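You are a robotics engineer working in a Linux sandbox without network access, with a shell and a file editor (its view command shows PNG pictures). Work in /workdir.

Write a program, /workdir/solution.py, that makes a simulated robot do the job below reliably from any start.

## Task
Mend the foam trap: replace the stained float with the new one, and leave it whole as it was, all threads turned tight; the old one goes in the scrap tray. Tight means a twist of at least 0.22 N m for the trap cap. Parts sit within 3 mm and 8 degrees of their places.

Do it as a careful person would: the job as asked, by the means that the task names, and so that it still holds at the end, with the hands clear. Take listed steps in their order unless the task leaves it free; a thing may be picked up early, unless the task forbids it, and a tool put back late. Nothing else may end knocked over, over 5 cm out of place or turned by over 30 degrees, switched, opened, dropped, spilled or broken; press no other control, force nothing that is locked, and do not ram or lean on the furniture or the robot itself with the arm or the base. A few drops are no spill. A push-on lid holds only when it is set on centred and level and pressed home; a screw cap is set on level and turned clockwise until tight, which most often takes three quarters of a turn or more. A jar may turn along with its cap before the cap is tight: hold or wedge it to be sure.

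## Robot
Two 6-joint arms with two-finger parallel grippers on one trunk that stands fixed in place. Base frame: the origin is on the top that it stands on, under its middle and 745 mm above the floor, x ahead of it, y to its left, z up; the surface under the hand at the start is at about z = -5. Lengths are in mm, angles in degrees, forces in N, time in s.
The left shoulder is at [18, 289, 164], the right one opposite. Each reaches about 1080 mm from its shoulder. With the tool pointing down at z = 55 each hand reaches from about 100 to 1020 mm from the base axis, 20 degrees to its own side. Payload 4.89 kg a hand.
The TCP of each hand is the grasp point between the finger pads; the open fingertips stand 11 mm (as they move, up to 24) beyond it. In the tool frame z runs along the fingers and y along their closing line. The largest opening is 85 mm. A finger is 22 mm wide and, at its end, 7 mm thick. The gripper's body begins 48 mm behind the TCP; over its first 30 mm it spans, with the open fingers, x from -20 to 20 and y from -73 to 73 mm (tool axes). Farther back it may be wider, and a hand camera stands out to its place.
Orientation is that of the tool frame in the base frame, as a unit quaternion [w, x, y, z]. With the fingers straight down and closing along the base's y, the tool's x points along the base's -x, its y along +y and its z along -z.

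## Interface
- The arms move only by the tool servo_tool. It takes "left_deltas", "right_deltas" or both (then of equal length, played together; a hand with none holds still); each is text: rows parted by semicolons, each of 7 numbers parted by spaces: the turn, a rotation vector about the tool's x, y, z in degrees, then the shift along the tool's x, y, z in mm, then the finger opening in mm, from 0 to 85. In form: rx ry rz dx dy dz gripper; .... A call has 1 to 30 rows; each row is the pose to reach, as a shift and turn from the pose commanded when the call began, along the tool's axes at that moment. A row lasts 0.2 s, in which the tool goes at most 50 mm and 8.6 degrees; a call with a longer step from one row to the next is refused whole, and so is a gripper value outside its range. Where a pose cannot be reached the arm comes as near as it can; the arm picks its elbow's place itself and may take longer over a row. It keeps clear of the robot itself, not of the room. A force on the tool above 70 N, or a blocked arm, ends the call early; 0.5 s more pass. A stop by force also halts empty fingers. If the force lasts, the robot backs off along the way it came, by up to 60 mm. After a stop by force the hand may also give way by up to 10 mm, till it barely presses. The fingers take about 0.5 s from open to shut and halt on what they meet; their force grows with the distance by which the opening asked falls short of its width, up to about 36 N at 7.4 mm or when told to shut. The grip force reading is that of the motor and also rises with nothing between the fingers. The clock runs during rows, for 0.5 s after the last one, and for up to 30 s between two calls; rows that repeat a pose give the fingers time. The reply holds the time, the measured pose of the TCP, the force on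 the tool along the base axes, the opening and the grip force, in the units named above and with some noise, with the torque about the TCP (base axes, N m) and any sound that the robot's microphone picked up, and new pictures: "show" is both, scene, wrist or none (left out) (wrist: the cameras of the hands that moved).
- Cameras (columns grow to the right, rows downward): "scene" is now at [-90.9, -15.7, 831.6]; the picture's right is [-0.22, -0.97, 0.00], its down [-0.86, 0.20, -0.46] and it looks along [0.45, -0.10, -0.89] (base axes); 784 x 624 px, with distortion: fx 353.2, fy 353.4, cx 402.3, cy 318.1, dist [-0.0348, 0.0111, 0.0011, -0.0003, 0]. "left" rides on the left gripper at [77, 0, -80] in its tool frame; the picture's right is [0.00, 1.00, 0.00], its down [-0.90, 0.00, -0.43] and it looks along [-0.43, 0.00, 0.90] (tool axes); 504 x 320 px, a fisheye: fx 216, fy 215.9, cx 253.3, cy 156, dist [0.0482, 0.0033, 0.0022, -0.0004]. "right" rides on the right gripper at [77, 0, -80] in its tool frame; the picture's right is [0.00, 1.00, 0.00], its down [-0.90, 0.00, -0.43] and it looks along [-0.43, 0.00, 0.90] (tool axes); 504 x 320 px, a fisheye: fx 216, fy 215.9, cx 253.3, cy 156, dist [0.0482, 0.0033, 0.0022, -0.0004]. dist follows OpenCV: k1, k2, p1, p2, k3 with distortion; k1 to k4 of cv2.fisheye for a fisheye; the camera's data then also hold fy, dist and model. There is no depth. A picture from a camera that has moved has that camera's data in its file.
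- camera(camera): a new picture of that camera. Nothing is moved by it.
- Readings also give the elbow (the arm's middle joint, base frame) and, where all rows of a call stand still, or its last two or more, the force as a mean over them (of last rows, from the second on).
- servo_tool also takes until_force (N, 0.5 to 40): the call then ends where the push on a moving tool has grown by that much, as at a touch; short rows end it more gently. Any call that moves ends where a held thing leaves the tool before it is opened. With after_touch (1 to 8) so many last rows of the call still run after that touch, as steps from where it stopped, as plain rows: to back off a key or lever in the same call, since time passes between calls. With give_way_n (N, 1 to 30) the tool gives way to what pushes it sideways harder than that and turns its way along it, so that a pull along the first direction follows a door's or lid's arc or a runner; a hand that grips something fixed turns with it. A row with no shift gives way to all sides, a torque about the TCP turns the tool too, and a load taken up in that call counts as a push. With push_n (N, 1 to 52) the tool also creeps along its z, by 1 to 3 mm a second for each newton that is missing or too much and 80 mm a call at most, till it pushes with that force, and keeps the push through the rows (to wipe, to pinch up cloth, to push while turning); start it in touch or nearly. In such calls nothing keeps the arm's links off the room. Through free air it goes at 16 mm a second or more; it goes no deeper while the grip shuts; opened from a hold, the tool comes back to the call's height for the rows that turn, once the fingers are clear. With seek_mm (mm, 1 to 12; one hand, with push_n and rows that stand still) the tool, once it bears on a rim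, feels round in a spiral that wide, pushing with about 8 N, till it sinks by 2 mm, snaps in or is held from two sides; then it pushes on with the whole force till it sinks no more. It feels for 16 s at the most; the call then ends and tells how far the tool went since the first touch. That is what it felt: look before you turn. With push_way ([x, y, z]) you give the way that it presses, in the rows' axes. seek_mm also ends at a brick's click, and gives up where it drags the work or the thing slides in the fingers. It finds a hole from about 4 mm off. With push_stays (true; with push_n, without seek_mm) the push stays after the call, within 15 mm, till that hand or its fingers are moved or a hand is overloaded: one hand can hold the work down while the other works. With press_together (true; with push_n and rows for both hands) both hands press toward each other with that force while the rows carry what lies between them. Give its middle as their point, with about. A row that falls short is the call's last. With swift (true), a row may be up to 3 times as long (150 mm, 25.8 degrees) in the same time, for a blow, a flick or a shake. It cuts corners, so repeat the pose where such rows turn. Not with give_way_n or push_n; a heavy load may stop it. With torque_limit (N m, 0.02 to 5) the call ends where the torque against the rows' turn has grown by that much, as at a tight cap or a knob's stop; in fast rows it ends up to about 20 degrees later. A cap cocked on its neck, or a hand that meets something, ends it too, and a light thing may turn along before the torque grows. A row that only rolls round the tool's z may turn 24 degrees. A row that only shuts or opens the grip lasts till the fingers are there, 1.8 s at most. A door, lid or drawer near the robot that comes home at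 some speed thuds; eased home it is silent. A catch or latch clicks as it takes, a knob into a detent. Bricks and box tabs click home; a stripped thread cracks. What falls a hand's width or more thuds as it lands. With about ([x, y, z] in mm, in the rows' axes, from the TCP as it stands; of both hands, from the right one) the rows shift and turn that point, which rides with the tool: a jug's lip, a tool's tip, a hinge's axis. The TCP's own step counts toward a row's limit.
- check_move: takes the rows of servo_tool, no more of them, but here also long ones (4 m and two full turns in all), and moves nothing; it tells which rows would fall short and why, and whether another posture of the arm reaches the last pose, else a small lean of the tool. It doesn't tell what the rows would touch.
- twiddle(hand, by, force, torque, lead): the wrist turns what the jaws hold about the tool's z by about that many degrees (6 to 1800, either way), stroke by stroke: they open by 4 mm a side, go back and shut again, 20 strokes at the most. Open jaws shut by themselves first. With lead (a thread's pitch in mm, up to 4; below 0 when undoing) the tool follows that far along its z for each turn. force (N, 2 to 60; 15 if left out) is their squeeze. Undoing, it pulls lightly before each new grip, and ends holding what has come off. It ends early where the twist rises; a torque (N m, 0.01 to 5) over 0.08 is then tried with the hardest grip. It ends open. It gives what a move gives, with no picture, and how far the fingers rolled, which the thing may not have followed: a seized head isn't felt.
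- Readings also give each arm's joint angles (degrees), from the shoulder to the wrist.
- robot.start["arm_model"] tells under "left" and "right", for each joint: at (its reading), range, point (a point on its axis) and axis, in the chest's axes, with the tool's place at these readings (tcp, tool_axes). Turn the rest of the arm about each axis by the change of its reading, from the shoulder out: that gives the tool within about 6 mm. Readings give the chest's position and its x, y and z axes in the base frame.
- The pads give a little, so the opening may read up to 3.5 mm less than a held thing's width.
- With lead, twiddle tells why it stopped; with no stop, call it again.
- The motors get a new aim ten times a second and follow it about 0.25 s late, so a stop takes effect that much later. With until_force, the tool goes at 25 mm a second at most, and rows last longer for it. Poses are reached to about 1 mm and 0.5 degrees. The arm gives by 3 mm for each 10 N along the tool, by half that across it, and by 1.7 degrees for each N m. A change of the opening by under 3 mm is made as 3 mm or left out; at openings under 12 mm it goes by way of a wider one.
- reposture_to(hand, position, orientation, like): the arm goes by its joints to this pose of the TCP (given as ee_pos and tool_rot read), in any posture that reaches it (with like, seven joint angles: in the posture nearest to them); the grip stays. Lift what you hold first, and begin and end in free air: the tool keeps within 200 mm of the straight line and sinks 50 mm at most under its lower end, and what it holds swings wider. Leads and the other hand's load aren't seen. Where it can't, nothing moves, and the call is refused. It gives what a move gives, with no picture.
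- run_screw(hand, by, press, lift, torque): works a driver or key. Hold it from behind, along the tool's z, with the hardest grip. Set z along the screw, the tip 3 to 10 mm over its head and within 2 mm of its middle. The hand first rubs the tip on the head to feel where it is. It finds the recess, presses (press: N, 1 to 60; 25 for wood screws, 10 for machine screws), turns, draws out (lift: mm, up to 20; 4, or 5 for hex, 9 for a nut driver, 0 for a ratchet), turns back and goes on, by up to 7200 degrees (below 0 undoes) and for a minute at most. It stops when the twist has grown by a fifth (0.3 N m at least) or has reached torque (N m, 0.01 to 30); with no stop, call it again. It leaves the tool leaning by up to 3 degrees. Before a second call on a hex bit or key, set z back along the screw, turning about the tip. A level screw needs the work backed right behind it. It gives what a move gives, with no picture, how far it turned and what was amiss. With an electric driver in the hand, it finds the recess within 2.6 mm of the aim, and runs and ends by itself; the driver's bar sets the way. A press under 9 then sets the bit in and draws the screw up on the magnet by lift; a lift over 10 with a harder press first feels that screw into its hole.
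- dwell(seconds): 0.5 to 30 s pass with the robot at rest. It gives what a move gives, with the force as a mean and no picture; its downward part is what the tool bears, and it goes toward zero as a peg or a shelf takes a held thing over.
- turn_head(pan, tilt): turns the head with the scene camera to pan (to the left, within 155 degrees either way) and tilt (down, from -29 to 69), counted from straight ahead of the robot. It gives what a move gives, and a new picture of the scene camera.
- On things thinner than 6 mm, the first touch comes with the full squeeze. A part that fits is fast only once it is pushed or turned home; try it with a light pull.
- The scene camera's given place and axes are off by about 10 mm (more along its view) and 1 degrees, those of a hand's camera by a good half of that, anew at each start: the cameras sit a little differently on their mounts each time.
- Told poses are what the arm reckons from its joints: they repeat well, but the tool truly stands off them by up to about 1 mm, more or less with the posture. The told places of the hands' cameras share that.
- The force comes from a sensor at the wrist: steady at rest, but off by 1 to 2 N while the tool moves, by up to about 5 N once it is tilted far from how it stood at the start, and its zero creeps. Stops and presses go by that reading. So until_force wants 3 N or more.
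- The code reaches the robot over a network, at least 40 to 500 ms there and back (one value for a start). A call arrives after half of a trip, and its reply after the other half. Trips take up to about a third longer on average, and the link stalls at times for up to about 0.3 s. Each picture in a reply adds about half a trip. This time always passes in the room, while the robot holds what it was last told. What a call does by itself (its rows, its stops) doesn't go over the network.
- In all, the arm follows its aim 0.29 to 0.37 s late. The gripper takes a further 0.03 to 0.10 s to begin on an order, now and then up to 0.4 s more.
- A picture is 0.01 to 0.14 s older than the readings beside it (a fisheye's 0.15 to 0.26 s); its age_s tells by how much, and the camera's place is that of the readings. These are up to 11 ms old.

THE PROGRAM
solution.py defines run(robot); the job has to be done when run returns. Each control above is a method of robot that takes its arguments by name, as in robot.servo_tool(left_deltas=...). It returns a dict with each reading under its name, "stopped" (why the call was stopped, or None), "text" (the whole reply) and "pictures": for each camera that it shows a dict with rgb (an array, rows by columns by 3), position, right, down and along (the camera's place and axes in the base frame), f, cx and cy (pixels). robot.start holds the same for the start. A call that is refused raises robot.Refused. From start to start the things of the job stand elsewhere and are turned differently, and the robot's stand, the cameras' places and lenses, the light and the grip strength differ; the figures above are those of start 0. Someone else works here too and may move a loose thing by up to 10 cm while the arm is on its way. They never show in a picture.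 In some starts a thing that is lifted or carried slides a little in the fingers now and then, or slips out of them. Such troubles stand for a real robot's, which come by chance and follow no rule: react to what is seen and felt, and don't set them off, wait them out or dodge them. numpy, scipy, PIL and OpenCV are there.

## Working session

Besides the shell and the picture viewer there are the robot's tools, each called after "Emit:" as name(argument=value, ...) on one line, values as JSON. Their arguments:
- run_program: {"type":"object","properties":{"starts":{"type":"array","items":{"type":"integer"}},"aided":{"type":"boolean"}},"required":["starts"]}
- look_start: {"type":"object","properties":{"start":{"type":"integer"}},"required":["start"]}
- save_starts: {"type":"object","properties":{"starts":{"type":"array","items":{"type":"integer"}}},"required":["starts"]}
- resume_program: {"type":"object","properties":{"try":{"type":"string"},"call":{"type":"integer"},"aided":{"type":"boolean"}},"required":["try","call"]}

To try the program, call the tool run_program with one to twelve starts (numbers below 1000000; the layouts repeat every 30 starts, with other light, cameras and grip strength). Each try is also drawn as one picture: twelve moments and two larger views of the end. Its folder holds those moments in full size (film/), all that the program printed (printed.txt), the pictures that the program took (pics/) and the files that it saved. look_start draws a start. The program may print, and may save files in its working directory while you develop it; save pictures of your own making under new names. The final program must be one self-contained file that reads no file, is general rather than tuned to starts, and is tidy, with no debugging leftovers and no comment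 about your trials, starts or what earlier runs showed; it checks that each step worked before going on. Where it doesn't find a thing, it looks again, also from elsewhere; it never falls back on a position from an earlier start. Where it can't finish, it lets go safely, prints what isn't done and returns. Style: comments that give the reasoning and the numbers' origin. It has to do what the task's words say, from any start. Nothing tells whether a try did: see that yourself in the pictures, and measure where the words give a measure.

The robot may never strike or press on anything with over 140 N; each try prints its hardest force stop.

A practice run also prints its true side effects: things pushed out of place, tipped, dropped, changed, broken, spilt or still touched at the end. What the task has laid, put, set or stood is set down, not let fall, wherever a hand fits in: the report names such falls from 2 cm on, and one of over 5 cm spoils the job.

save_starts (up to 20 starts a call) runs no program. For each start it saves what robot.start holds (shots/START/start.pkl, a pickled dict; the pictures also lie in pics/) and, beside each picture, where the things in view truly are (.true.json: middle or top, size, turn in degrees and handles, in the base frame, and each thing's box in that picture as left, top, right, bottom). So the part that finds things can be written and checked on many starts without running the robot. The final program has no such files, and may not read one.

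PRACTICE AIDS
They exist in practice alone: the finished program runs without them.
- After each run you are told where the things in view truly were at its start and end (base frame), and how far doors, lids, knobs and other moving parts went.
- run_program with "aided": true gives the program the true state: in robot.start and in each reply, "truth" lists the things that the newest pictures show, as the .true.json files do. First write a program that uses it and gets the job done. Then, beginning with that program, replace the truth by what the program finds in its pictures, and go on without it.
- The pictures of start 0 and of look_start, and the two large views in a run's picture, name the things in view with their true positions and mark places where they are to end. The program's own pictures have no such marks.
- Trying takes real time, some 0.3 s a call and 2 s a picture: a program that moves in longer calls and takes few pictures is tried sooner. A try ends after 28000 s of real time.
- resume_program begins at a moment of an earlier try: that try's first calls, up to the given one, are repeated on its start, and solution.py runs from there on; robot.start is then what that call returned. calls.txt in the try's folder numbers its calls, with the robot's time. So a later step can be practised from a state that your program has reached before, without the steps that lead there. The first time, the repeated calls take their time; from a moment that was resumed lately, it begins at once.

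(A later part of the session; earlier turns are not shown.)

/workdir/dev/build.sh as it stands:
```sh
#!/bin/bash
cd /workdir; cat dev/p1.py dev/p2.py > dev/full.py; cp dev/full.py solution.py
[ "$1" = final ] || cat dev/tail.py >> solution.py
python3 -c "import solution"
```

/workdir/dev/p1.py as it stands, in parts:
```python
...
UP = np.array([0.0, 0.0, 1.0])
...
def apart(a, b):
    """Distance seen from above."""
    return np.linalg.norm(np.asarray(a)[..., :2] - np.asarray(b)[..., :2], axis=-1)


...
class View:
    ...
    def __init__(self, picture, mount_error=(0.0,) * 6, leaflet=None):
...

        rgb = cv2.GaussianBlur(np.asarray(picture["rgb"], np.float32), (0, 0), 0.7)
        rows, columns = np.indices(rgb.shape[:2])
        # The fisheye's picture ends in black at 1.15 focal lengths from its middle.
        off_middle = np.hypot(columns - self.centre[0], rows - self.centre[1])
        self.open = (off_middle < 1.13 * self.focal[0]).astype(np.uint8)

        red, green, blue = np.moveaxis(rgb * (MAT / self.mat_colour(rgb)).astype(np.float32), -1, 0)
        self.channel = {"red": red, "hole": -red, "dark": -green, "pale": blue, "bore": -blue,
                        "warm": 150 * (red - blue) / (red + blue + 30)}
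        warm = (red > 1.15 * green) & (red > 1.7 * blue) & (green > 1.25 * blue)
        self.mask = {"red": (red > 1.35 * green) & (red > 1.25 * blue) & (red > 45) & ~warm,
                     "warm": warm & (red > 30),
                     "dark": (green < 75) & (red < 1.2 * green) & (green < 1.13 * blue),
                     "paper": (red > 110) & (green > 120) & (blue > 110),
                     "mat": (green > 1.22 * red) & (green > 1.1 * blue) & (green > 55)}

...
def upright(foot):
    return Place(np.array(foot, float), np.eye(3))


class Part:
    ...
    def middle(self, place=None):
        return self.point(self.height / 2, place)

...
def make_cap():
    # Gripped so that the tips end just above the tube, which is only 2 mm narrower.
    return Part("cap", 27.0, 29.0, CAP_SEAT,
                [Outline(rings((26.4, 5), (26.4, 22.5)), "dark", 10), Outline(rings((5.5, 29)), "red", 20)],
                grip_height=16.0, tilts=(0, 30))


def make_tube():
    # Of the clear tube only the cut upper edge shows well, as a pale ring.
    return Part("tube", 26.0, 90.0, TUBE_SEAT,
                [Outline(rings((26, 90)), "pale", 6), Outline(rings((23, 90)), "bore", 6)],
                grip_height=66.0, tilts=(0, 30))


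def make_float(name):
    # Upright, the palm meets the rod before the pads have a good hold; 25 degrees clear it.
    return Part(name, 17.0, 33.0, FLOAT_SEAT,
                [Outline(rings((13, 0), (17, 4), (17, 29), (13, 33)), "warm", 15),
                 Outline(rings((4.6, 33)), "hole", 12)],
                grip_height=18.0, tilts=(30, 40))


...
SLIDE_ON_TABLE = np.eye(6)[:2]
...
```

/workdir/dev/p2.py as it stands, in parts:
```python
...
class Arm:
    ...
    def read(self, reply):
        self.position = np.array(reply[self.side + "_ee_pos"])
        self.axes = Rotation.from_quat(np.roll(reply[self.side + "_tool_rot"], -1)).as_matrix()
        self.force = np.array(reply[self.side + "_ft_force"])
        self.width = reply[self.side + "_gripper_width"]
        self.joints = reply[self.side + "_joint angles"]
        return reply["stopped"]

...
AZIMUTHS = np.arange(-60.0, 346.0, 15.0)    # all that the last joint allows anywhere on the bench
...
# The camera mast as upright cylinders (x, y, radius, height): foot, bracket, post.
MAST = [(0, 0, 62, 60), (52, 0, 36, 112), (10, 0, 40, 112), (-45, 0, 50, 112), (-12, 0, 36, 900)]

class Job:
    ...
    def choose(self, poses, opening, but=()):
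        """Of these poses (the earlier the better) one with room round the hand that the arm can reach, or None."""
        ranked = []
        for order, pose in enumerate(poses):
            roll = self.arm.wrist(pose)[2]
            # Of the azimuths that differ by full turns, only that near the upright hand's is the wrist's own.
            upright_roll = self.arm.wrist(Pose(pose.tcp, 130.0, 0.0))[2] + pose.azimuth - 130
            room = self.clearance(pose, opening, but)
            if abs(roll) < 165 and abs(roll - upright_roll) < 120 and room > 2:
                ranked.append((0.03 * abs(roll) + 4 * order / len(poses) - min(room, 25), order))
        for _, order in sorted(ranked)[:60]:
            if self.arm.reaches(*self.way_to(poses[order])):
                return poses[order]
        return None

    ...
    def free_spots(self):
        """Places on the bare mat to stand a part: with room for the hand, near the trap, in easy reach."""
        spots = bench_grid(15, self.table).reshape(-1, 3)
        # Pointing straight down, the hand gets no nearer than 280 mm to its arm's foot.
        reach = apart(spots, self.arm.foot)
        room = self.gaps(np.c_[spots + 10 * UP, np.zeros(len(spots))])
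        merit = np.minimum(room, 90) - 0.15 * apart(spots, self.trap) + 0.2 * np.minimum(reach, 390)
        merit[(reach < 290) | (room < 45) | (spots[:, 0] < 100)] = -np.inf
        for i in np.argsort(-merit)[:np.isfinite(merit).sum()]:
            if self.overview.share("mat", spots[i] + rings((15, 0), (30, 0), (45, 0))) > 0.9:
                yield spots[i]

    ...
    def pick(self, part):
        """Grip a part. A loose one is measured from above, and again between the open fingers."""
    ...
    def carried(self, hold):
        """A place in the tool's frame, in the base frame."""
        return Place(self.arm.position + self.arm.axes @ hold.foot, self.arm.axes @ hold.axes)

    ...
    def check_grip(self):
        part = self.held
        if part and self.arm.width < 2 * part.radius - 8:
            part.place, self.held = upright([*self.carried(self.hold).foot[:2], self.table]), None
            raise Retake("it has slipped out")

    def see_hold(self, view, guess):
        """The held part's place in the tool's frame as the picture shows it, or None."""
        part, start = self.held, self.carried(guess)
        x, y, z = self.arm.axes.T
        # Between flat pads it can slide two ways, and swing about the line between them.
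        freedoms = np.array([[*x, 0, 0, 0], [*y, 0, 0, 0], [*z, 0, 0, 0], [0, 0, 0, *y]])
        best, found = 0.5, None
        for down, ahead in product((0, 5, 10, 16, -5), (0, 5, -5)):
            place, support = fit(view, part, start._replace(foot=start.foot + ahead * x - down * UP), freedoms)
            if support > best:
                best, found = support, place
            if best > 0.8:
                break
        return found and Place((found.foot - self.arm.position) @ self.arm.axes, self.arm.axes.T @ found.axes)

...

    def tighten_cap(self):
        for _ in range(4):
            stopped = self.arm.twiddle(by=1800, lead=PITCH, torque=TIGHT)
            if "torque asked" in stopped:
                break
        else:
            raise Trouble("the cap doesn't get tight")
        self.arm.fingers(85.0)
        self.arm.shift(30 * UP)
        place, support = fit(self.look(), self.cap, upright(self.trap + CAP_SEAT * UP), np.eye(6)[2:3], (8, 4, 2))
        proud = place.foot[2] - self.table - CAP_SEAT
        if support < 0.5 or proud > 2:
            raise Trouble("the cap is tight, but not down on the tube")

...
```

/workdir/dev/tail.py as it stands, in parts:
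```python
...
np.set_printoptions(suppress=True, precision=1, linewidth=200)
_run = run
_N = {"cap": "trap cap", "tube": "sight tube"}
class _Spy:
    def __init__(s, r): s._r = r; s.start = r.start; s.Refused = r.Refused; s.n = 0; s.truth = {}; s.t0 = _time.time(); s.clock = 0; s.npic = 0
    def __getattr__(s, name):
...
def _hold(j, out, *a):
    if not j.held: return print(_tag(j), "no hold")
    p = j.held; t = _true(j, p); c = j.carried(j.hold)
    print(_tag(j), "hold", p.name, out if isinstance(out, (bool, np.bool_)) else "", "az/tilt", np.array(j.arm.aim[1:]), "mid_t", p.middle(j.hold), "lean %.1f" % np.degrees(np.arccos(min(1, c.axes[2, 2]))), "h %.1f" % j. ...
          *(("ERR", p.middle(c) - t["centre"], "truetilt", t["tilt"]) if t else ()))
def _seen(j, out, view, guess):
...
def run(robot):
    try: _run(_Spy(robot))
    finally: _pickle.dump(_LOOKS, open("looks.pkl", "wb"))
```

View /tmp/z.png

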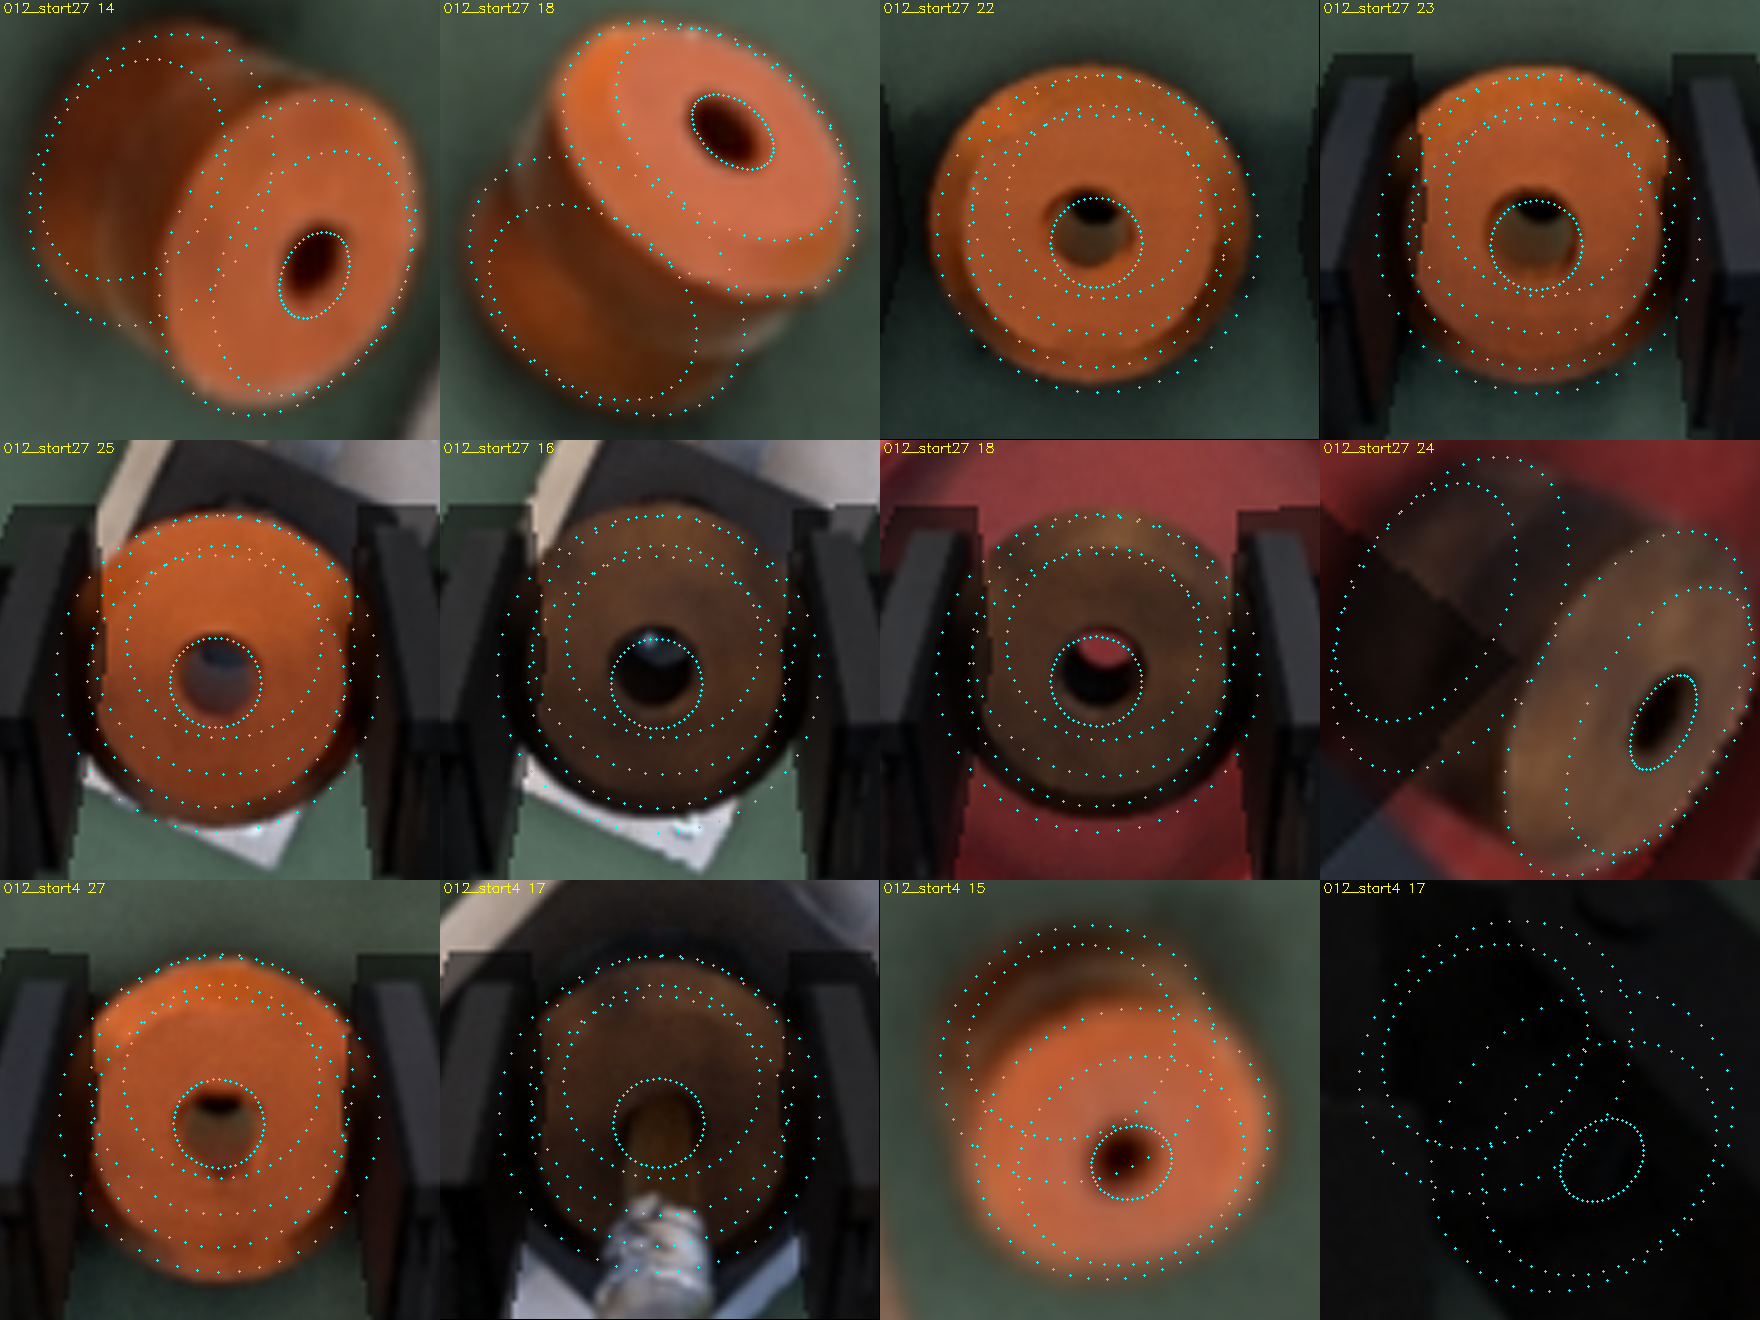

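```bash
cd /workdir; python3 - <<'E'
s=open('dev/p1.py').read()
s=s.replace('''        self.channel = {"red": red, "hole": -red, "dark": -green, "pale": blue, "bore": -blue,
''','''        pale = red + blue - 1.2 * green
        self.channel = {"red": red, "hole": -red, "dark": -green, "pale": pale, "bore": -pale,
''')
s=s.replace("grip_height=18.0, tilts=(30, 40))","grip_height=18.0, tilts=(40, 30, 55))")
s=s.replace("grip_height=66.0, tilts=(0, 30))","grip_height=66.0, tilts=(0, 30, 55))")
s=s.replace("grip_height=16.0, tilts=(0, 30))","grip_height=16.0, tilts=(0, 30, 55))")
open('dev/p1.py','w').write(s)
s=open('dev/p2.py').read()
s=s.replace("ranked.append((0.03 * abs(roll) + 4 * order / len(poses) - min(room, 25), order))","ranked.append((0.03 * abs(roll) + 5 * (order // len(AZIMUTHS)) - min(room, 15), order))")
s=s.replace('''        merit = np.minimum(room, 90) - 0.15 * apart(spots, self.trap) + 0.2 * np.minimum(reach, 390)
        merit[(reach < 290) | (room < 45) | (spots[:, 0] < 100)] = -np.inf''','''        merit = np.minimum(room, 130) - 0.1 * apart(spots, self.trap) + 0.2 * np.minimum(reach, 390)
        merit[(reach < 290) | (reach > 800) | (room < 45) | (spots[:, 0] < 100)] = -np.inf''')
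s=s.replace('''MAST = [(0, 0, 62, 60), (52, 0, 36, 112), (10, 0, 40, 112), (-45, 0, 50, 112), (-12, 0, 36, 900)]''','''MAST = [(0, 0, 62, 60), (52, 0, 36, 112), (10, 0, 40, 112), (-45, 0, 50, 112), (-12, 0, 36, 900), (60, -420, 150, 20), (60, -420, 90, 260)]''')
s=s.replace('''            part.place, self.held = upright([*self.carried(self.hold).foot[:2], self.table]), None
''','''            part.place, self.held = upright([*self.carried(self.hold).foot[:2], self.table]), None
            if part.mounted:
                part.place = upright(self.trap + part.seat * UP)
''')
s=s.replace('''        best, found = 0.5, None
        for down, ahead in product((0, 5, 10, 16, -5), (0, 5, -5)):''','''        best, found = 0.4, None
        downs = (0, 5, 10, 16, -5)
        if "float" in part.name:
            freedoms, downs = SLIDE_ON_TABLE, (0,)
        for down, ahead in product(downs, (0, 5, -5)):''')
s=s.replace('''    def tighten_cap(self):
''','''    def tighten_cap(self):
        self.cap.tilts = (0,)
        self.pick(self.cap)
        self.held = None
''')
open('dev/p2.py','w').write(s)
s=open('dev/tail.py').read()
s=s.replace('''*(("ERR", p.middle(c) - t["centre"], "truetilt", t["tilt"]) if t else ()))''','''*(("ERR", p.middle(c) - t["centre"], "TRUE_T", (t["centre"] - j.arm.position) @ j.arm.axes, "truetilt", t["tilt"]) if t else ()))''')
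s=s.replace('''    finally: _pickle.dump(_LOOKS, open("looks.pkl", "wb"))''','''    finally: _pickle.dump(_LOOKS, open("looks.pkl", "wb")); _print(*[l for l in _LINES if l[:1] not in " ["], sep="\\n"); open("log.txt", "w").write("\\n".join(_LINES) + "\\n")''')
s=s.replace('''_run = run
''','''_run = run
_print = print; _LINES = []
def print(*a): _LINES.append(" ".join(str(x) for x in a))
''')
open('dev/tail.py','w').write(s)
E
dev/build.sh
```

```text
(no output)
```

Emit:
run_program(starts=[0,1,2,3,4,5,6,7,8,9,10,11], aided=true)

```text
start 0: the program ran to its end; ended at 291 s after 117 calls; force stops 0; side effects: none; picture: runs/013_start0/film.png
truly, at the start (base frame, mm): new float middle [195.0, 242.0, 11.0], turned -46.0 degrees; sight tube middle [184.0, -26.0, 80.0], turned -83.0 degrees; trap cap middle [184.0, -26.0, 134.0], turned -83.0 degrees; stained float middle [184.0, -26.0, 60.0], turned -83.0 degrees; scrap tray top [99.0, -216.0, -1.0], turned -98.0 degrees; leaflet middle [538.0, -47.0, 127.0], turned -82.0 degrees; beer line spares box middle [645.0, -446.0, 40.0], turned -76.0 degrees
truly, at the end (base frame, mm): new float middle [184.0, -27.0, 60.0], turned -91.0 degrees; sight tube middle [280.0, 123.0, 40.0], turned -54.0 degrees; trap cap middle [300.0, -181.0, 9.0], turned 65.0 degrees; stained float middle [98.0, -216.0, 15.0], turned -68.0 degrees; scrap tray top [99.0, -216.0, -1.0], turned -98.0 degrees; scrap tray middle [99.0, -216.0, 6.0], turned -98.0 degrees; leaflet middle [538.0, -47.0, 127.0], turned -82.0 degrees
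Stopped: the new float stays 3 mm above its seat. Not done: putting the new float on the rod; putting the tube back; putting the cap back; turning the cap tight.

start 1: the program ran to its end; ended at 220 s after 79 calls; force stops 0; side effects: none; picture: runs/013_start1/film.png
truly, at the start (base frame, mm): new float middle [104.0, 90.0, 13.0], turned 140.0 degrees; sight tube middle [234.0, 43.0, 81.0], turned -96.0 degrees; trap cap middle [234.0, 43.0, 136.0], turned -96.0 degrees; stained float middle [234.0, 43.0, 62.0], turned -96.0 degrees; scrap tray top [228.0, -123.0, 0.0], turned -97.0 degrees; leaflet middle [480.0, 101.0, 129.0], turned -103.0 degrees
truly, at the end (base frame, mm): new float middle [104.0, 90.0, 13.0], turned 140.0 degrees; sight tube middle [234.0, 43.0, 81.0], turned -96.0 degrees; trap cap middle [244.0, -239.0, 11.0], turned -45.0 degrees; stained float middle [234.0, 43.0, 62.0], turned -96.0 degrees; scrap tray top [228.0, -123.0, 0.0], turned -97.0 degrees; scrap tray middle [228.0, -123.0, 7.0], turned -97.0 degrees
The cap has to be taken again: it has slipped out
The cap has to be taken again: it has slipped out
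Stopped: there is no free place for the cap. Not done: laying the cap aside; taking the tube off; putting the stained float in the tray; putting the new float on the rod; putting the tube back; putting the cap back; turning the cap tight.

start 2: the program ran to its end; ended at 371 s after 169 calls; force stops 0; side effects: trap lid on the floor; picture: runs/013_start2/film.png
truly, at the start (base frame, mm): new float middle [315.0, 117.0, 16.0], turned -174.0 degrees; sight tube middle [175.0, 91.0, 85.0], turned -87.0 degrees; trap cap middle [175.0, 91.0, 139.0], turned -87.0 degrees; stained float middle [175.0, 91.0, 65.0], turned -87.0 degrees; scrap tray top [118.0, -142.0, 4.0], turned -63.0 degrees; leaflet middle [494.0, 184.0, 132.0], turned -82.0 degrees
truly, at the end (base frame, mm): new float middle [175.0, 91.0, 65.0], turned -175.0 degrees; sight tube middle [174.0, 91.0, 85.0], turned -87.0 degrees; trap cap middle [319.0, -623.0, -713.0], turned -28.0 degrees; stained float middle [114.0, -132.0, 20.0], turned -103.0 degrees; scrap tray top [118.0, -142.0, 4.0], turned -63.0 degrees; scrap tray middle [118.0, -142.0, 11.0], turned -63.0 degrees; leaflet middle [494.0, 184.0, 132.0], turned -82.0 degrees
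Stopped: the cap stays 9 mm above its seat. Not done: putting the cap back; turning the cap tight.

start 3: the program ran to its end; ended at 261 s after 45 calls; force stops 0; side effects: none; picture: runs/013_start3/film.png
truly, at the start (base frame, mm): new float middle [355.0, 5.0, 9.0], turned -48.0 degrees; sight tube middle [258.0, -25.0, 78.0], turned -92.0 degrees; trap cap middle [258.0, -25.0, 132.0], turned -92.0 degrees; stained float middle [258.0, -25.0, 58.0], turned -92.0 degrees; scrap tray top [272.0, -210.0, -3.0], turned -127.0 degrees; leaflet middle [553.0, -16.0, 126.0], turned -106.0 degrees; beer line spares box middle [650.0, -510.0, 38.0], turned -85.0 degrees
truly, at the end (base frame, mm): new float middle [355.0, 5.0, 9.0], turned -48.0 degrees; sight tube middle [258.0, -25.0, 78.0], turned -92.0 degrees; trap cap middle [258.0, -25.0, 137.0], turned 62.0 degrees; stained float middle [258.0, -25.0, 58.0], turned -92.0 degrees; scrap tray top [272.0, -210.0, -3.0], turned -127.0 degrees; scrap tray middle [272.0, -210.0, 4.0], turned -127.0 degrees; leaflet middle [553.0, -16.0, 126.0], turned -106.0 degrees
Stopped: the cap doesn't come off. Not done: unscrewing the cap; laying the cap aside; taking the tube off; putting the stained float in the tray; putting the new float on the rod; putting the tube back; putting the cap back; turning the cap tight.

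start 4: the program ran to its end; ended at 451 s after 240 calls; force stops 0; side effects: none; picture: runs/013_start4/film.png
truly, at the start (base frame, mm): new float middle [320.0, 106.0, 7.0], turned 71.0 degrees; sight tube middle [220.0, 92.0, 76.0], turned -88.0 degrees; trap cap middle [220.0, 92.0, 130.0], turned -88.0 degrees; stained float middle [220.0, 92.0, 56.0], turned -88.0 degrees; scrap tray top [281.0, -117.0, -5.0], turned -63.0 degrees; leaflet middle [488.0, -26.0, 123.0], turned -91.0 degrees; scrap tray middle [281.0, -117.0, 2.0], turned -63.0 degrees
truly, at the end (base frame, mm): new float middle [221.0, 91.0, 56.0], turned -34.0 degrees; sight tube middle [326.0, -43.0, 17.0], turned -152.0 degrees; trap cap middle [435.0, 330.0, 5.0], turned 118.0 degrees; stained float middle [280.0, -117.0, 11.0], turned -103.0 degrees; scrap tray top [280.0, -118.0, -5.0], turned -62.0 degrees; leaflet middle [489.0, -26.0, 123.0], turned -91.0 degrees; scrap tray middle [280.0, -118.0, 2.0], turned -62.0 degrees
Stopped: the tube doesn't go on. Not done: putting the tube back; putting the cap back; turning the cap tight.

start 5: the program ran to its end; ended at 243 s after 97 calls; force stops 0; side effects: none; picture: runs/013_start5/film.png
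truly, at the start (base frame, mm): new float middle [194.0, 23.0, 16.0], turned -8.0 degrees; sight tube middle [296.0, 20.0, 84.0], turned -92.0 degrees; trap cap middle [296.0, 20.0, 139.0], turned -92.0 degrees; stained float middle [296.0, 20.0, 65.0], turned -92.0 degrees; scrap tray top [282.0, -250.0, 3.0], turned -82.0 degrees; beer line spares box middle [693.0, -461.0, 44.0], turned -85.0 degrees
truly, at the end (base frame, mm): new float middle [194.0, 23.0, 16.0], turned -8.0 degrees; sight tube middle [-37.0, -132.0, 25.0], turned 86.0 degrees; trap cap middle [399.0, 240.0, 14.0], turned 31.0 degrees; stained float middle [296.0, 20.0, 65.0], turned -92.0 degrees; scrap tray top [282.0, -250.0, 3.0], turned -82.0 degrees
The cap has to be taken again: it has slipped out
The tube has to be taken again: it has slipped out
Stopped: the tube is nowhere in sight. Not done: taking the tube off; putting the stained float in the tray; putting the new float on the rod; putting the tube back; putting the cap back; turning the cap tight.

start 6: the program ran to its end; ended at 242 s after 88 calls; force stops 0; side effects: none; picture: runs/013_start6/film.png
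truly, at the start (base frame, mm): new float middle [288.0, 117.0, 8.0], turned 90.0 degrees; sight tube middle [198.0, 0.0, 76.0], turned -92.0 degrees; trap cap middle [198.0, 0.0, 131.0], turned -92.0 degrees; stained float middle [198.0, 0.0, 57.0], turned -92.0 degrees; scrap tray top [131.0, -174.0, -5.0], turned -80.0 degrees; leaflet middle [526.0, 9.0, 124.0], turned -106.0 degrees; beer line spares box middle [595.0, -481.0, 36.0], turned -85.0 degrees
truly, at the end (base frame, mm): new float middle [288.0, 117.0, 8.0], turned 90.0 degrees; sight tube middle [329.0, 270.0, 36.0], turned -32.0 degrees; trap cap middle [316.0, -299.0, 6.0], turned -93.0 degrees; stained float middle [164.0, -325.0, 8.0], turned 130.0 degrees; scrap tray top [131.0, -174.0, -5.0], turned -80.0 degrees; scrap tray middle [131.0, -174.0, 2.0], turned -80.0 degrees
Stopped: the arm was stopped on its way: the arm fell short. Not done: putting the stained float in the tray; putting the new float on the rod; putting the tube back; putting the cap back; turning the cap tight.

start 7: the program ran to its end; ended at 427 s after 229 calls; force stops 0; side effects: none; picture: runs/013_start7/film.png
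truly, at the start (base frame, mm): new float middle [368.0, 185.0, 14.0], turned 122.0 degrees; sight tube middle [211.0, 94.0, 83.0], turned -86.0 degrees; trap cap middle [211.0, 94.0, 137.0], turned -86.0 degrees; stained float middle [211.0, 94.0, 63.0], turned -86.0 degrees; scrap tray top [273.0, -123.0, 2.0], turned -78.0 degrees; leaflet middle [513.0, 187.0, 130.0], turned -84.0 degrees
truly, at the end (base frame, mm): new float middle [211.0, 94.0, 63.0], turned -178.0 degrees; sight tube middle [210.0, 95.0, 83.0], turned -79.0 degrees; trap cap middle [201.0, 98.0, 148.0], turned -91.0 degrees; stained float middle [272.0, -114.0, 18.0], turned -102.0 degrees; scrap tray top [273.0, -123.0, 2.0], turned -78.0 degrees; scrap tray middle [273.0, -123.0, 9.0], turned -78.0 degrees; leaflet middle [513.0, 187.0, 130.0], turned -84.0 degrees
Stopped: the cap doesn't go on. Not done: putting the cap back; turning the cap tight.

start 8: the program ran to its end; ended at 470 s after 122 calls; force stops 0; side effects: none; picture: runs/013_start8/film.png
truly, at the start (base frame, mm): new float middle [109.0, -91.0, 10.0], turned -93.0 degrees; sight tube middle [262.0, 42.0, 79.0], turned -92.0 degrees; trap cap middle [262.0, 42.0, 133.0], turned -92.0 degrees; stained float middle [262.0, 42.0, 59.0], turned -92.0 degrees; scrap tray top [364.0, -100.0, -2.0], turned -99.0 degrees; leaflet middle [597.0, 82.0, 127.0], turned -80.0 degrees; beer line spares box middle [657.0, -441.0, 39.0], turned -85.0 degrees
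truly, at the end (base frame, mm): new float middle [115.0, -7.0, 11.0], turned -101.0 degrees; sight tube middle [318.0, -289.0, 39.0], turned -107.0 degrees; trap cap middle [330.0, 210.0, 8.0], turned 128.0 degrees; stained float middle [363.0, -100.0, 14.0], turned -91.0 degrees; scrap tray top [364.0, -100.0, -2.0], turned -99.0 degrees; scrap tray middle [364.0, -100.0, 5.0], turned -99.0 degrees; leaflet middle [597.0, 82.0, 127.0], turned -80.0 degrees
The new float has to be taken again: it has slipped out
Stopped: the hand can't get at the new float. Not done: putting the new float on the rod; putting the tube back; putting the cap back; turning the cap tight.

start 9: the program ran to its end; ended at 374 s after 165 calls; force stops 0; side effects: none; picture: runs/013_start9/film.png
truly, at the start (base frame, mm): new float middle [125.0, -134.0, 13.0], turned -32.0 degrees; sight tube middle [265.0, 17.0, 82.0], turned -94.0 degrees; trap cap middle [265.0, 17.0, 136.0], turned -94.0 degrees; stained float middle [265.0, 17.0, 62.0], turned -94.0 degrees; scrap tray top [323.0, -230.0, 1.0], turned -73.0 degrees; leaflet middle [567.0, 65.0, 129.0], turned -87.0 degrees; beer line spares box middle [640.0, -481.0, 42.0], turned -87.0 degrees; scrap tray middle [323.0, -230.0, 8.0], turned -73.0 degrees
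truly, at the end (base frame, mm): new float middle [264.0, 17.0, 62.0], turned -17.0 degrees; sight tube middle [448.0, 489.0, 23.0], turned 3.0 degrees; trap cap middle [315.0, 195.0, 11.0], turned -60.0 degrees; stained float middle [324.0, -232.0, 17.0], turned -91.0 degrees; scrap tray top [323.0, -230.0, 1.0], turned -73.0 degrees; leaflet middle [567.0, 65.0, 129.0], turned -87.0 degrees
The tube has to be taken again: it has slipped out
Stopped: the tube is nowhere in sight. Not done: putting the tube back; putting the cap back; turning the cap tight.

start 10: the program ran to its end; ended at 269 s after 122 calls; force stops 0; side effects: none; picture: runs/013_start10/film.png
truly, at the start (base frame, mm): new float middle [323.0, 220.0, 13.0], turned -12.0 degrees; sight tube middle [283.0, -30.0, 82.0], turned -93.0 degrees; trap cap middle [283.0, -30.0, 136.0], turned -93.0 degrees; stained float middle [283.0, -30.0, 62.0], turned -93.0 degrees; scrap tray top [348.0, -198.0, 1.0], turned -63.0 degrees; leaflet middle [573.0, -134.0, 129.0], turned -87.0 degrees; scrap tray middle [348.0, -198.0, 8.0], turned -63.0 degrees; beer line spares box middle [670.0, -519.0, 42.0], turned -86.0 degrees
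truly, at the end (base frame, mm): new float middle [283.0, -31.0, 62.0], turned -42.0 degrees; sight tube middle [487.0, 209.0, 42.0], turned -63.0 degrees; trap cap middle [136.0, -151.0, 11.0], turned -120.0 degrees; stained float middle [348.0, -198.0, 17.0], turned -106.0 degrees; scrap tray top [348.0, -198.0, 1.0], turned -63.0 degrees; scrap tray middle [348.0, -198.0, 8.0], turned -63.0 degrees; leaflet middle [573.0, -134.0, 129.0], turned -87.0 degrees
Stopped: the new float stays 3 mm above its seat. Not done: putting the new float on the rod; putting the tube back; putting the cap back; turning the cap tight.

start 11: the program ran to its end; ended at 379 s after 42 calls; force stops 0; side effects: none; picture: runs/013_start11/film.png
truly, at the start (base frame, mm): new float middle [137.0, 129.0, 12.0], turned 145.0 degrees; sight tube middle [222.0, -56.0, 81.0], turned -94.0 degrees; trap cap middle [222.0, -56.0, 135.0], turned -94.0 degrees; stained float middle [222.0, -56.0, 61.0], turned -94.0 degrees; scrap tray top [180.0, -295.0, 0.0], turned -117.0 degrees; leaflet middle [524.0, -34.0, 128.0], turned -76.0 degrees; beer line spares box middle [598.0, -553.0, 41.0], turned -87.0 degrees
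truly, at the end (base frame, mm): new float middle [137.0, 129.0, 12.0], turned 145.0 degrees; sight tube middle [222.0, -56.0, 81.0], turned -94.0 degrees; trap cap middle [222.0, -56.0, 140.0], turned 134.0 degrees; stained float middle [222.0, -56.0, 61.0], turned -94.0 degrees; scrap tray top [180.0, -295.0, 0.0], turned -117.0 degrees; leaflet middle [524.0, -34.0, 128.0], turned -76.0 degrees; scrap tray middle [180.0, -295.0, 7.0], turned -117.0 degrees
Stopped: the cap doesn't come off. Not done: unscrewing the cap; laying the cap aside; taking the tube off; putting the stained float in the tray; putting the new float on the rod; putting the tube back; putting the cap back; turning the cap tight.
```

```bash
cd /workdir; cat > dev/lg.sh <<'E'
#!/bin/bash
# lg.sh run start...
r=$1; shift
for s in "$@"; do echo "=== $r $s"; sed -e 's/servo_tool stopped in row //; s/ (left hand)//; s/az\/tilt //; s/truetilt/tt/; s/array//g; s/  */ /g' /workdir/runs/${r}_start$s/log.txt | awk '/^ seen/{s=$0;next}{print $0 s; s=""}' | cut -c1-230; done
E
chmod +x dev/lg.sh; dev/lg.sh 013 1 2 3 5 11
```

```text
=== 013 1
[33 50s pic9] survey trap [233.8 43.2 -4.3] mount [ 0.4 -1.6 -3.9 -0. 0.1 0.8] tray [ 228.9 -117.5 -4.3] new [103.5 89.6 -4.3] leaflet [388. 122. -4.3]
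[40 63s pic10] hold cap True [135. 0.] mid_t [ 0.3 -0. 12. ] lean 0.0 h 125.0 w 53.2 ERR [-0.3 0.1 -0.8] TRUE_T [ 0. 0.1 11.2] tt 0 seen (([-0.6, 0.2, 0. ]), -0.4)
 [41 130s] twiddle [233.8, 43.3, 149.8] [0.3, 0.3, -0.4] w 67.2 {'fingers rolled': -870.0, 'strokes': 6}
 [42 162s] twiddle it has come off its thread and is still held [234.2, 43.1, 156.0] [0.1, -0.3, -1.1] w 52.8 {'fingers rolled': -360.0, 'strokes': 3}
[43 162s pic11] hold cap True [285.2 0. ] mid_t [ 0.5 -0. 10.6] lean 1.4 h 135.2 w 52.8 ERR [ 0.3 -0.4 0.4] TRUE_T [ 0. 0.1 11. ] tt 0 seen (([ 0.2, 0. , -1.4]), 1.5)
[45 165s pic12] hold cap False [285.2 0. ] mid_t [ 0.5 -0. 10.6] lean 1.5 h 151.2 w 52.8 ERR [ 0.3 -0.3 0.4] TRUE_T [ 0.1 0.1 11. ] tt 0 seen (([-0. , -0.3, 0.6]), -0.5)
 [47 171s] 21: the held thing left the tool [335.8, -257.2, 172.8] [0.4, 0.3, 0.2] w 0.0 {'heard': 'thud'}
The cap has to be taken again: it has slipped out
[61 191s pic16] hold cap True [120. 0.] mid_t [ 0.3 -0.1 11.8] lean 0.0 h 0.0 w 52.4 ERR [ 0.5 -1.3 -0.8] TRUE_T [ 1.7 0.1 11. ] tt 0 seen (([ 7.4, 0.3, -6.9]), 2.4)
 [62 193s] 5: the held thing left the tool [241.5, -235.1, 52.0] [0.0, 0.0, -0.7] w 8.8 
The cap has to be taken again: it has slipped out
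[74 210s pic19] hold cap True [105. 0.] mid_t [-0.3 -0. 11.5] lean 0.0 h -0.0 w 54.0 ERR [-0.4 -0.4 -0.8] TRUE_T [ 0. 0.4 10.7] tt 0 seen (([ 7.5, 0. , -6.7]), 2.4)
[76 213s pic20] hold cap True [105. 0.] mid_t [-7.4 -0.2 17.8] lean 2.2 h 24.4 w 54.0 ERR [ 2.3 -7.4 -6.5] TRUE_T [ 0.2 -0.4 11.3] tt 0 seen (([-6.9, -0.1, 6.6]), -2.2)
Stopped: there is no free place for the cap. Not done: laying the cap aside; taking the tube off; putting the stained float in the tray; putting the new float on the rod; putting the tube back; putting the cap back; turning the ca
 [77 216s] 9: TOUCH [244.3, -239.9, 21.6] [-0.2, -0.2, 0.7] w 54.0 
[78 218s pic20] release [ 246.2 -247.7 -6.3]
=== 013 2
[33 46s pic9] survey trap [175. 90.7 -0.7] mount [ 0.2 1. 8.6 -0.1 -0.3 0.1] tray [ 119.2 -131.1 -0.7] new [315.4 116.1 -0.7] leaflet [402. 171. -0.7]
[39 58s pic10] hold cap True [135. 0.] mid_t [ 0.3 -0. 11.4] lean 0.0 h 125.0 w 52.8 ERR [-0.1 -0.4 -0.2] TRUE_T [ 0.6 0.3 11.2] tt 0 seen (([-0.5, -0.1, 0.1]), 0.3)
 [40 132s] twiddle [174.9, 91.1, 153.5] [0.9, -0.2, -0.4] w 65.5 {'fingers rolled': -871.0, 'strokes': 7}
 [41 164s] twiddle it has come off its thread and is still held [174.7, 90.6, 160.0] [0.2, 0.3, -0.7] w 52.1 {'fingers rolled': -360.0, 'strokes': 3}
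[42 164s pic11] hold cap True [286.1 0. ] mid_t [-0.3 -0.1 10.3] lean 1.9 h 135.9 w 52.1 ERR [-0.4 -0.2 -0.3] TRUE_T [-0.4 -0.5 10. ] tt 1 seen (([-0.7, -0.1, -1.1]), 1.4)
[44 167s pic12] hold cap False [286.1 0. ] mid_t [-0.3 -0.1 10.3] lean 1.3 h 151.0 w 52.1 ERR [-0.5 -0.2 -0.2] TRUE_T [-0.3 -0.6 10.1] tt 1 seen (([-0.2, -0.2, 0.1]), -0.6)
[48 175s pic13] hold cap False [135. -1.4] mid_t [-0.3 -0.1 10.3] lean 0.2 h 49.7 w 52.1 ERR [-0.6 -0.2 -0.5] TRUE_T [-0.6 0.4 9.8] tt 2 seen (([-0.3, 0.3, -0.1]), -1.4)
 [54 186s] 7: TOUCH [285.1, -44.2, 24.9] [0.4, -0.1, 0.5] w 52.1 
[55 188s pic13] release [285.3 -44.5 0. ]
[64 202s pic14] hold tube True [135. 0.] mid_t [-0. -0. 31.2] lean 0.0 h 40.0 w 52.4 ERR [ 0. -0.3 -0.7] TRUE_T [ 0.2 0.2 30.5] tt 0 seen (([ 0.8, 0.2, -1.5]), 0.7)
[67 209s pic15] hold tube False [135. 0.] mid_t [-0. -0. 31.2] lean 0.0 h 151.0 w 52.4 ERR [ 0.3 -0. -0.7] TRUE_T [ 0.2 -0.3 30.5] tt 0 seen (([-0.1, -0.1, 0.1]), 0.1)
[70 213s pic16] hold tube True [120. 0.1] mid_t [-3.2 -0.1 34.5] lean 0.7 h 47.1 w 52.4 ERR [ 1.6 -3.5 -3.6] TRUE_T [ 0.6 0.4 30.9] tt 0 seen (([-3. , -0. , 3.3]), -0.5)
 [75 224s] 9: TOUCH [328.3, -193.0, 75.7] [0.5, -0.5, 0.1] w 52.4 
[76 225s pic16] release [ 330. -195.9 0. ]
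[82 237s pic17] hold stained float True [135. 40.] mid_t [-3.6 -0.1 14.8] lean 0.0 h 49.0 w 32.9 ERR [ 0. -0.3 -0.2] TRUE_T [-3.3 0.1 14.8] tt 0 seen (([-0. , 0.4, -0. ]), -0.0)
[84 243s pic18] hold stained float True [135. 40.] mid_t [-6. 0.1 17. ] lean 0.0 h 148.3 w 32.9 ERR [-0.4 0.1 -2.9] TRUE_T [-4.4 0.3 14.5] tt 0 seen (([-2.4, 0.1, 2.2]), 0.0)
[90 250s pic20] hold stained float True [120. 40.2] mid_t [-3.5 -0.2 14.8] lean 0.1 h 51.5 w 32.9 ERR [-0.8 0.4 -0.7] TRUE_T [-3.7 0.3 13.8] tt 0 seen (([ 2.5, -0.3, -2.1]), 0.0)
 [93 256s] 7: TOUCH [117.1, -137.5, 33.5] [-0.3, 0.8, -1.2] w 32.9 
[94 258s pic21] release [ 113.4 -131.7 3.5]
[105 274s pic25] hold new float True [135. 40.] mid_t [-3.4 -0. 14.2] lean 0.0 h -0.0 w 33.2 ERR [-0.1 -0.2 -0.2] TRUE_T [-3.2 0.2 14.2] tt 0 seen (([0.3, 0.6, 0.2]), 0.0)
[107 276s pic26] hold new float True [135. 40.] mid_t [-5.6 -0.1 16.7] lean 0.0 h 27.2 w 33.2 ERR [ 0.1 -0.1 -3. ] TRUE_T [-3.5 -0. 14.4] tt 0 seen (([-2.1, -0. , 2.4]), 0.0)
[110 280s pic27] hold new float False [135. 40.1] mid_t [-5.6 -0.1 16.7] lean 0.0 h 150.7 w 33.2 ERR [-0.1 -0.2 -3.5] TRUE_T [-3.3 0.2 14. ] tt 0 seen (([-0.5, 0.1, -0.4]), -0.0)
 [114 291s] 7: TOUCH [180.4, 85.4, 78.2] [0.1, 0.1, -0.5] w 33.2 
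[115 291s pic28] hold new float False [135. 40.1] mid_t [-5.6 -0.1 16.7] lean 0.0 h 46.1 w 33.2 ERR [ 0.8 -1.1 -3.1] TRUE_T [-2.5 0.2 15.1] tt 0 seen None
[116 293s pic28] release [175. 90.7 49. ]
[127 308s pic31] hold tube True [120. 0.] mid_t [-0.3 0.1 31. ] lean 0.0 h 0.0 w 52.4 ERR [ 0.1 -1. -0.7] TRUE_T [ 0.6 0.5 30.3] tt 0 seen (([ 1. , -0. , -1.4]), 0.5)
[129 310s pic32] hold tube False [120. 0.] mid_t [-0.3 0.1 31. ] lean 0.2 h 30.0 w 52.4 ERR [ 0. -0.8 -0.7] TRUE_T [ 0.4 0.4 30.3] tt 0 seen (([-0.2, -0.1, 0.4]), -0.4)
[132 315s pic33] hold tube False [135. 0.1] mid_t [-0.3 0.1 31. ] lean 0.1 h 151.7 w 52.4 ERR [ 0.5 -0.4 -1. ] TRUE_T [ 0.4 0. 30. ] tt 0 seen (([ 0.3, 0.1, -0.3]), -0.2)
 [139 330s] 7: TOUCH [174.5, 90.1, 114.8] [0.7, -1.0, 1.5] w 52.4 
[140 330s pic34] hold tube True [135. 0.1] mid_t [-2.4 -0.2 32.1] lean 1.7 h 38.4 w 52.4 ERR [ 1.9 -2.8 -2.3] TRUE_T [ 0.9 0.4 29.8] tt 0 seen (([-1.5, -0.3, 1.1]), -1.7)
[141 332s pic34] release [175. 90.7 40. ]
[155 352s pic37] hold cap True [135. 0.] mid_t [-0.2 -0.1 11.6] lean 0.0 h 0.0 w 52.1 ERR [ 0.4 -0.1 -0.2] TRUE_T [ 0.1 -0.3 11.4] tt 0 seen (([ 6.5, 0.1, -6.1]), 2.8)
[157 354s pic38] hold cap True [135. 0.] mid_t [-7.8 0.3 17.6] lean 3.1 h 23.6 w 52.1 ERR [ 5.6 -5.9 -6.6] TRUE_T [ 0.4 0.4 11. ] tt 0 seen (([-7.2, 0.3, 6.4]), -3.1)
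[160 358s pic39] hold cap False [135. 3.] mid_t [-7.8 0.3 17.6] lean 0.2 h 150.6 w 52.1 ERR [ 5.4 -5.1 -6.6] TRUE_T [-0.1 -0. 11.4] tt 3 seen (([-0. , -0.1, -0.4]), 0.8)
 [165 366s] 3: TOUCH [170.1, 95.5, 165.9] [0.8, -0.6, 0.4] w 52.1 
[166 366s pic40] hold cap False [135. 3.] mid_t [-7.8 0.3 17.6] lean 0.4 h 134.1 w 52.1 ERR [ 5.1 -5.1 -7.2] TRUE_T [-0.2 0.3 10.9] tt 3 seen (([ 0.5, -0.3, -0.6]), 0.8)
Stopped: the cap stays 9 mm above its seat. Not done: putting the cap back; turning the cap tight.
 [167 368s] 2: TOUCH [170.1, 95.5, 165.9] [0.9, -0.7, 0.1] w 52.1 
 [168 369s] servo_tool [170.1, 95.5, 165.8] [0.8, -0.3, -0.5] w 70.5 {'heard': 'thud'}
[168 369s pic40] release [175.1 91. 134.1]
 [169 371s] servo_tool [169.9, 95.6, 301.2] [0.9, 0.6, -0.9] w 70.5 {'heard': 'thud'}
=== 013 3
[33 52s pic9] survey trap [257.8 -25.4 -8.1] mount [-0.4 2. -7.6 -0.7 -0. 0. ] tray [ 274.2 -205.5 -8.1] new [355.2 5.2 -8.1] leaflet [465. 10. -8.1]
[39 64s pic10] hold cap True [135. 0.] mid_t [ 0.6 0. 11.5] lean 0.0 h 125.0 w 52.5 ERR [ 0.1 -0.1 -0.6] TRUE_T [ 0.8 0. 10.9] tt 0 seen (([ 5.2, -0.4, -9.4]), -18.0)
 [40 129s] twiddle [257.7, -24.7, 145.5] [0.1, 0.5, -0.7] w 65.1 {'fingers rolled': -870.0, 'strokes': 6}
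 [41 192s] twiddle [257.8, -25.4, 149.1] [0.0, 1.1, -1.2] w 65.1 {'fingers rolled': -720.0, 'strokes': 5}
 [42 214s] twiddle it turns too hard, or the strokes slip, at about 1.56 N m [258.3, -25.9, 149.2] [-0.4, 0.7, -1.1] w 65.9 {'fingers rolled': -11.0, 'strokes': 2}
 [43 228s] twiddle it turns too hard, or the strokes slip, at about 1.48 N m [259.2, -25.8, 149.5] [-0.5, 1.0, -1.3] w 67.7 {'fingers rolled': -25.0, 'strokes': 2}
 [44 260s] twiddle it turns too hard, or the strokes slip, at about 1.35 N m [259.4, -25.4, 150.7] [0.2, 0.7, -0.7] w 66.2 {'fingers rolled': -82.0, 'strokes': 4}
Stopped: the cap doesn't come off. Not done: unscrewing the cap; laying the cap aside; taking the tube off; putting the stained float in the tray; putting the new float on the rod; putting the tube back; putting the cap back; turn
 [45 261s] 4: the held thing left the tool [259.2, -24.8, 284.2] [-0.4, 0.5, -1.4] w 0.0 
=== 013 5
[33 41s pic9] survey trap [294.7 20. -2. ] mount [ 0.1 -2.6 0. 0.5 0.5 0.3] tray [ 289.1 -246.2 -2. ] new [193.5 23. -2. ] leaflet [ 521. -102. -2.]
[41 55s pic10] hold cap True [135. 0.] mid_t [ 0.1 -0. 11.9] lean 0.0 h 125.0 w 52.4 ERR [-1.1 0.2 -1.5] TRUE_T [-0.8 0.7 10.4] tt 0 seen (([-0.4, 0.1, -0.3]), 0.7)
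 [42 122s] twiddle [294.7, 20.4, 152.7] [1.0, 0.5, -1.0] w 65.6 {'fingers rolled': -870.0, 'strokes': 6}
 [43 153s] twiddle it has come off its thread and is still held [294.7, 20.6, 159.3] [0.1, 0.8, -1.2] w 52.0 {'fingers rolled': -360.0, 'strokes': 3}
[44 153s pic11] hold cap False [284.7 0. ] mid_t [ 0.1 -0. 11.9] lean 0.3 h 134.9 w 52.0 ERR [-0.3 -0.6 -1.6] TRUE_T [-0.4 -0.4 10.3] tt 1 seen (([-0.5, -0.1, -0.1]), -0.4)
[46 156s pic12] hold cap False [284.7 0. ] mid_t [ 0.1 -0. 11.9] lean 0.5 h 151.2 w 52.0 ERR [-1.1 0.4 -1.3] TRUE_T [ 0.8 -1. 10.6] tt 1 seen (([-0.4, -0.3, 0.2]), -0.3)
 [48 159s] 12: the held thing left the tool [374.6, 180.0, 175.5] [-0.4, -0.2, -0.5] w 0.0 {'heard': 'thud'}
The cap has to be taken again: it has slipped out
[63 178s pic16] hold cap True [165. 0.] mid_t [-0.7 0. 11.9] lean 0.0 h 0.0 w 54.1 ERR [ 0.2 -0.5 -1.5] TRUE_T [-0.4 0.4 10.4] tt 0 seen (([ 6.5, -0.4, -5.2]), 2.4)
[65 180s pic17] hold cap True [165. 0.] mid_t [-6.3 0.1 16.6] lean 1.9 h 25.1 w 54.1 ERR [ 5.7 -1.8 -5.5] TRUE_T [-0.4 0.3 11.1] tt 0 seen (([-5.4, 0.1, 4.9]), -1.9)
[68 183s pic18] hold cap False [180. 1.8] mid_t [-6.3 0.1 16.6] lean 0.1 h 50.2 w 54.1 ERR [ 5.8 0.2 -6.3] TRUE_T [-0.3 -0.1 10.5] tt 2 seen (([ 0.3, -0.1, -0.4]), 0.4)
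 [71 190s] 9: TOUCH [399.0, 240.2, 24.5] [0.6, 0.2, 0.1] w 54.1 
[72 191s pic18] release [404.7 240.3 0. ]
[78 201s pic19] hold tube True [135. 0.] mid_t [-0.2 -0.1 32. ] lean 0.0 h 40.0 w 52.4 ERR [-0.7 -0.4 -1. ] TRUE_T [-0.5 0.7 31. ] tt 0 seen (([-1.8, 0.3, 0.2]), -0.8)
[81 208s pic20] hold tube True [135. 0.] mid_t [ 5. -0.4 29.2] lean 2.2 h 154.5 w 52.4 ERR [-4.4 3.4 1.4] TRUE_T [-0.5 0.3 30.6] tt 0 seen (([ 4.4, -0.2, -2.8]), 2.2)
 [83 213s] 22: the held thing left the tool [101.3, -149.4, 226.7] [0.3, 0.5, -0.3] w 0.0 {'heard': 'thud'}
The tube has to be taken again: it has slipped out
Stopped: the tube is nowhere in sight. Not done: taking the tube off; putting the stained float in the tray; putting the new float on the rod; putting the tube back; putting the cap back; turning the cap tight.
=== 013 11
[30 37s pic8] survey trap [222. -56.1 -4.9] mount [ 0.3 -0.3 -5. 0.6 0.5 -0.1] tray [ 180.2 -289.8 -4.9] new [138. 129.7 -4.9] leaflet [430. -53. -4.9]
[36 48s pic9] hold cap True [120. 0.] mid_t [ 0. 0. 11.8] lean 0.0 h 125.0 w 54.0 ERR [-0.3 -0.2 -0.4] TRUE_T [ 0.1 0.4 11.4] tt 0 seen (([-0.5, -0. , -0.4]), 0.4)
 [37 116s] twiddle [221.5, -56.5, 150.5] [0.3, 0.3, 0.5] w 68.0 {'fingers rolled': -880.0, 'strokes': 6}
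 [38 200s] twiddle [221.4, -55.8, 153.8] [-0.1, 0.1, 0.1] w 66.9 {'fingers rolled': -615.0, 'strokes': 8}
 [39 270s] twiddle [221.6, -56.3, 156.2] [0.1, 0.3, 0.0] w 65.5 {'fingers rolled': -518.0, 'strokes': 8}
 [40 341s] twiddle [221.7, -56.7, 160.2] [-0.1, 0.4, 0.0] w 67.2 {'fingers rolled': -535.0, 'strokes': 8}
 [41 378s] twiddle it turns too hard, or the strokes slip, at about 1.10 N m [221.8, -57.3, 160.8] [0.2, 0.1, 0.5] w 66.4 {'fingers rolled': -101.0, 'strokes': 5}
Stopped: the cap doesn't come off. Not done: unscrewing the cap; laying the cap aside; taking the tube off; putting the stained float in the tray; putting the new float on the rod; putting the tube back; putting the cap back; turn
```

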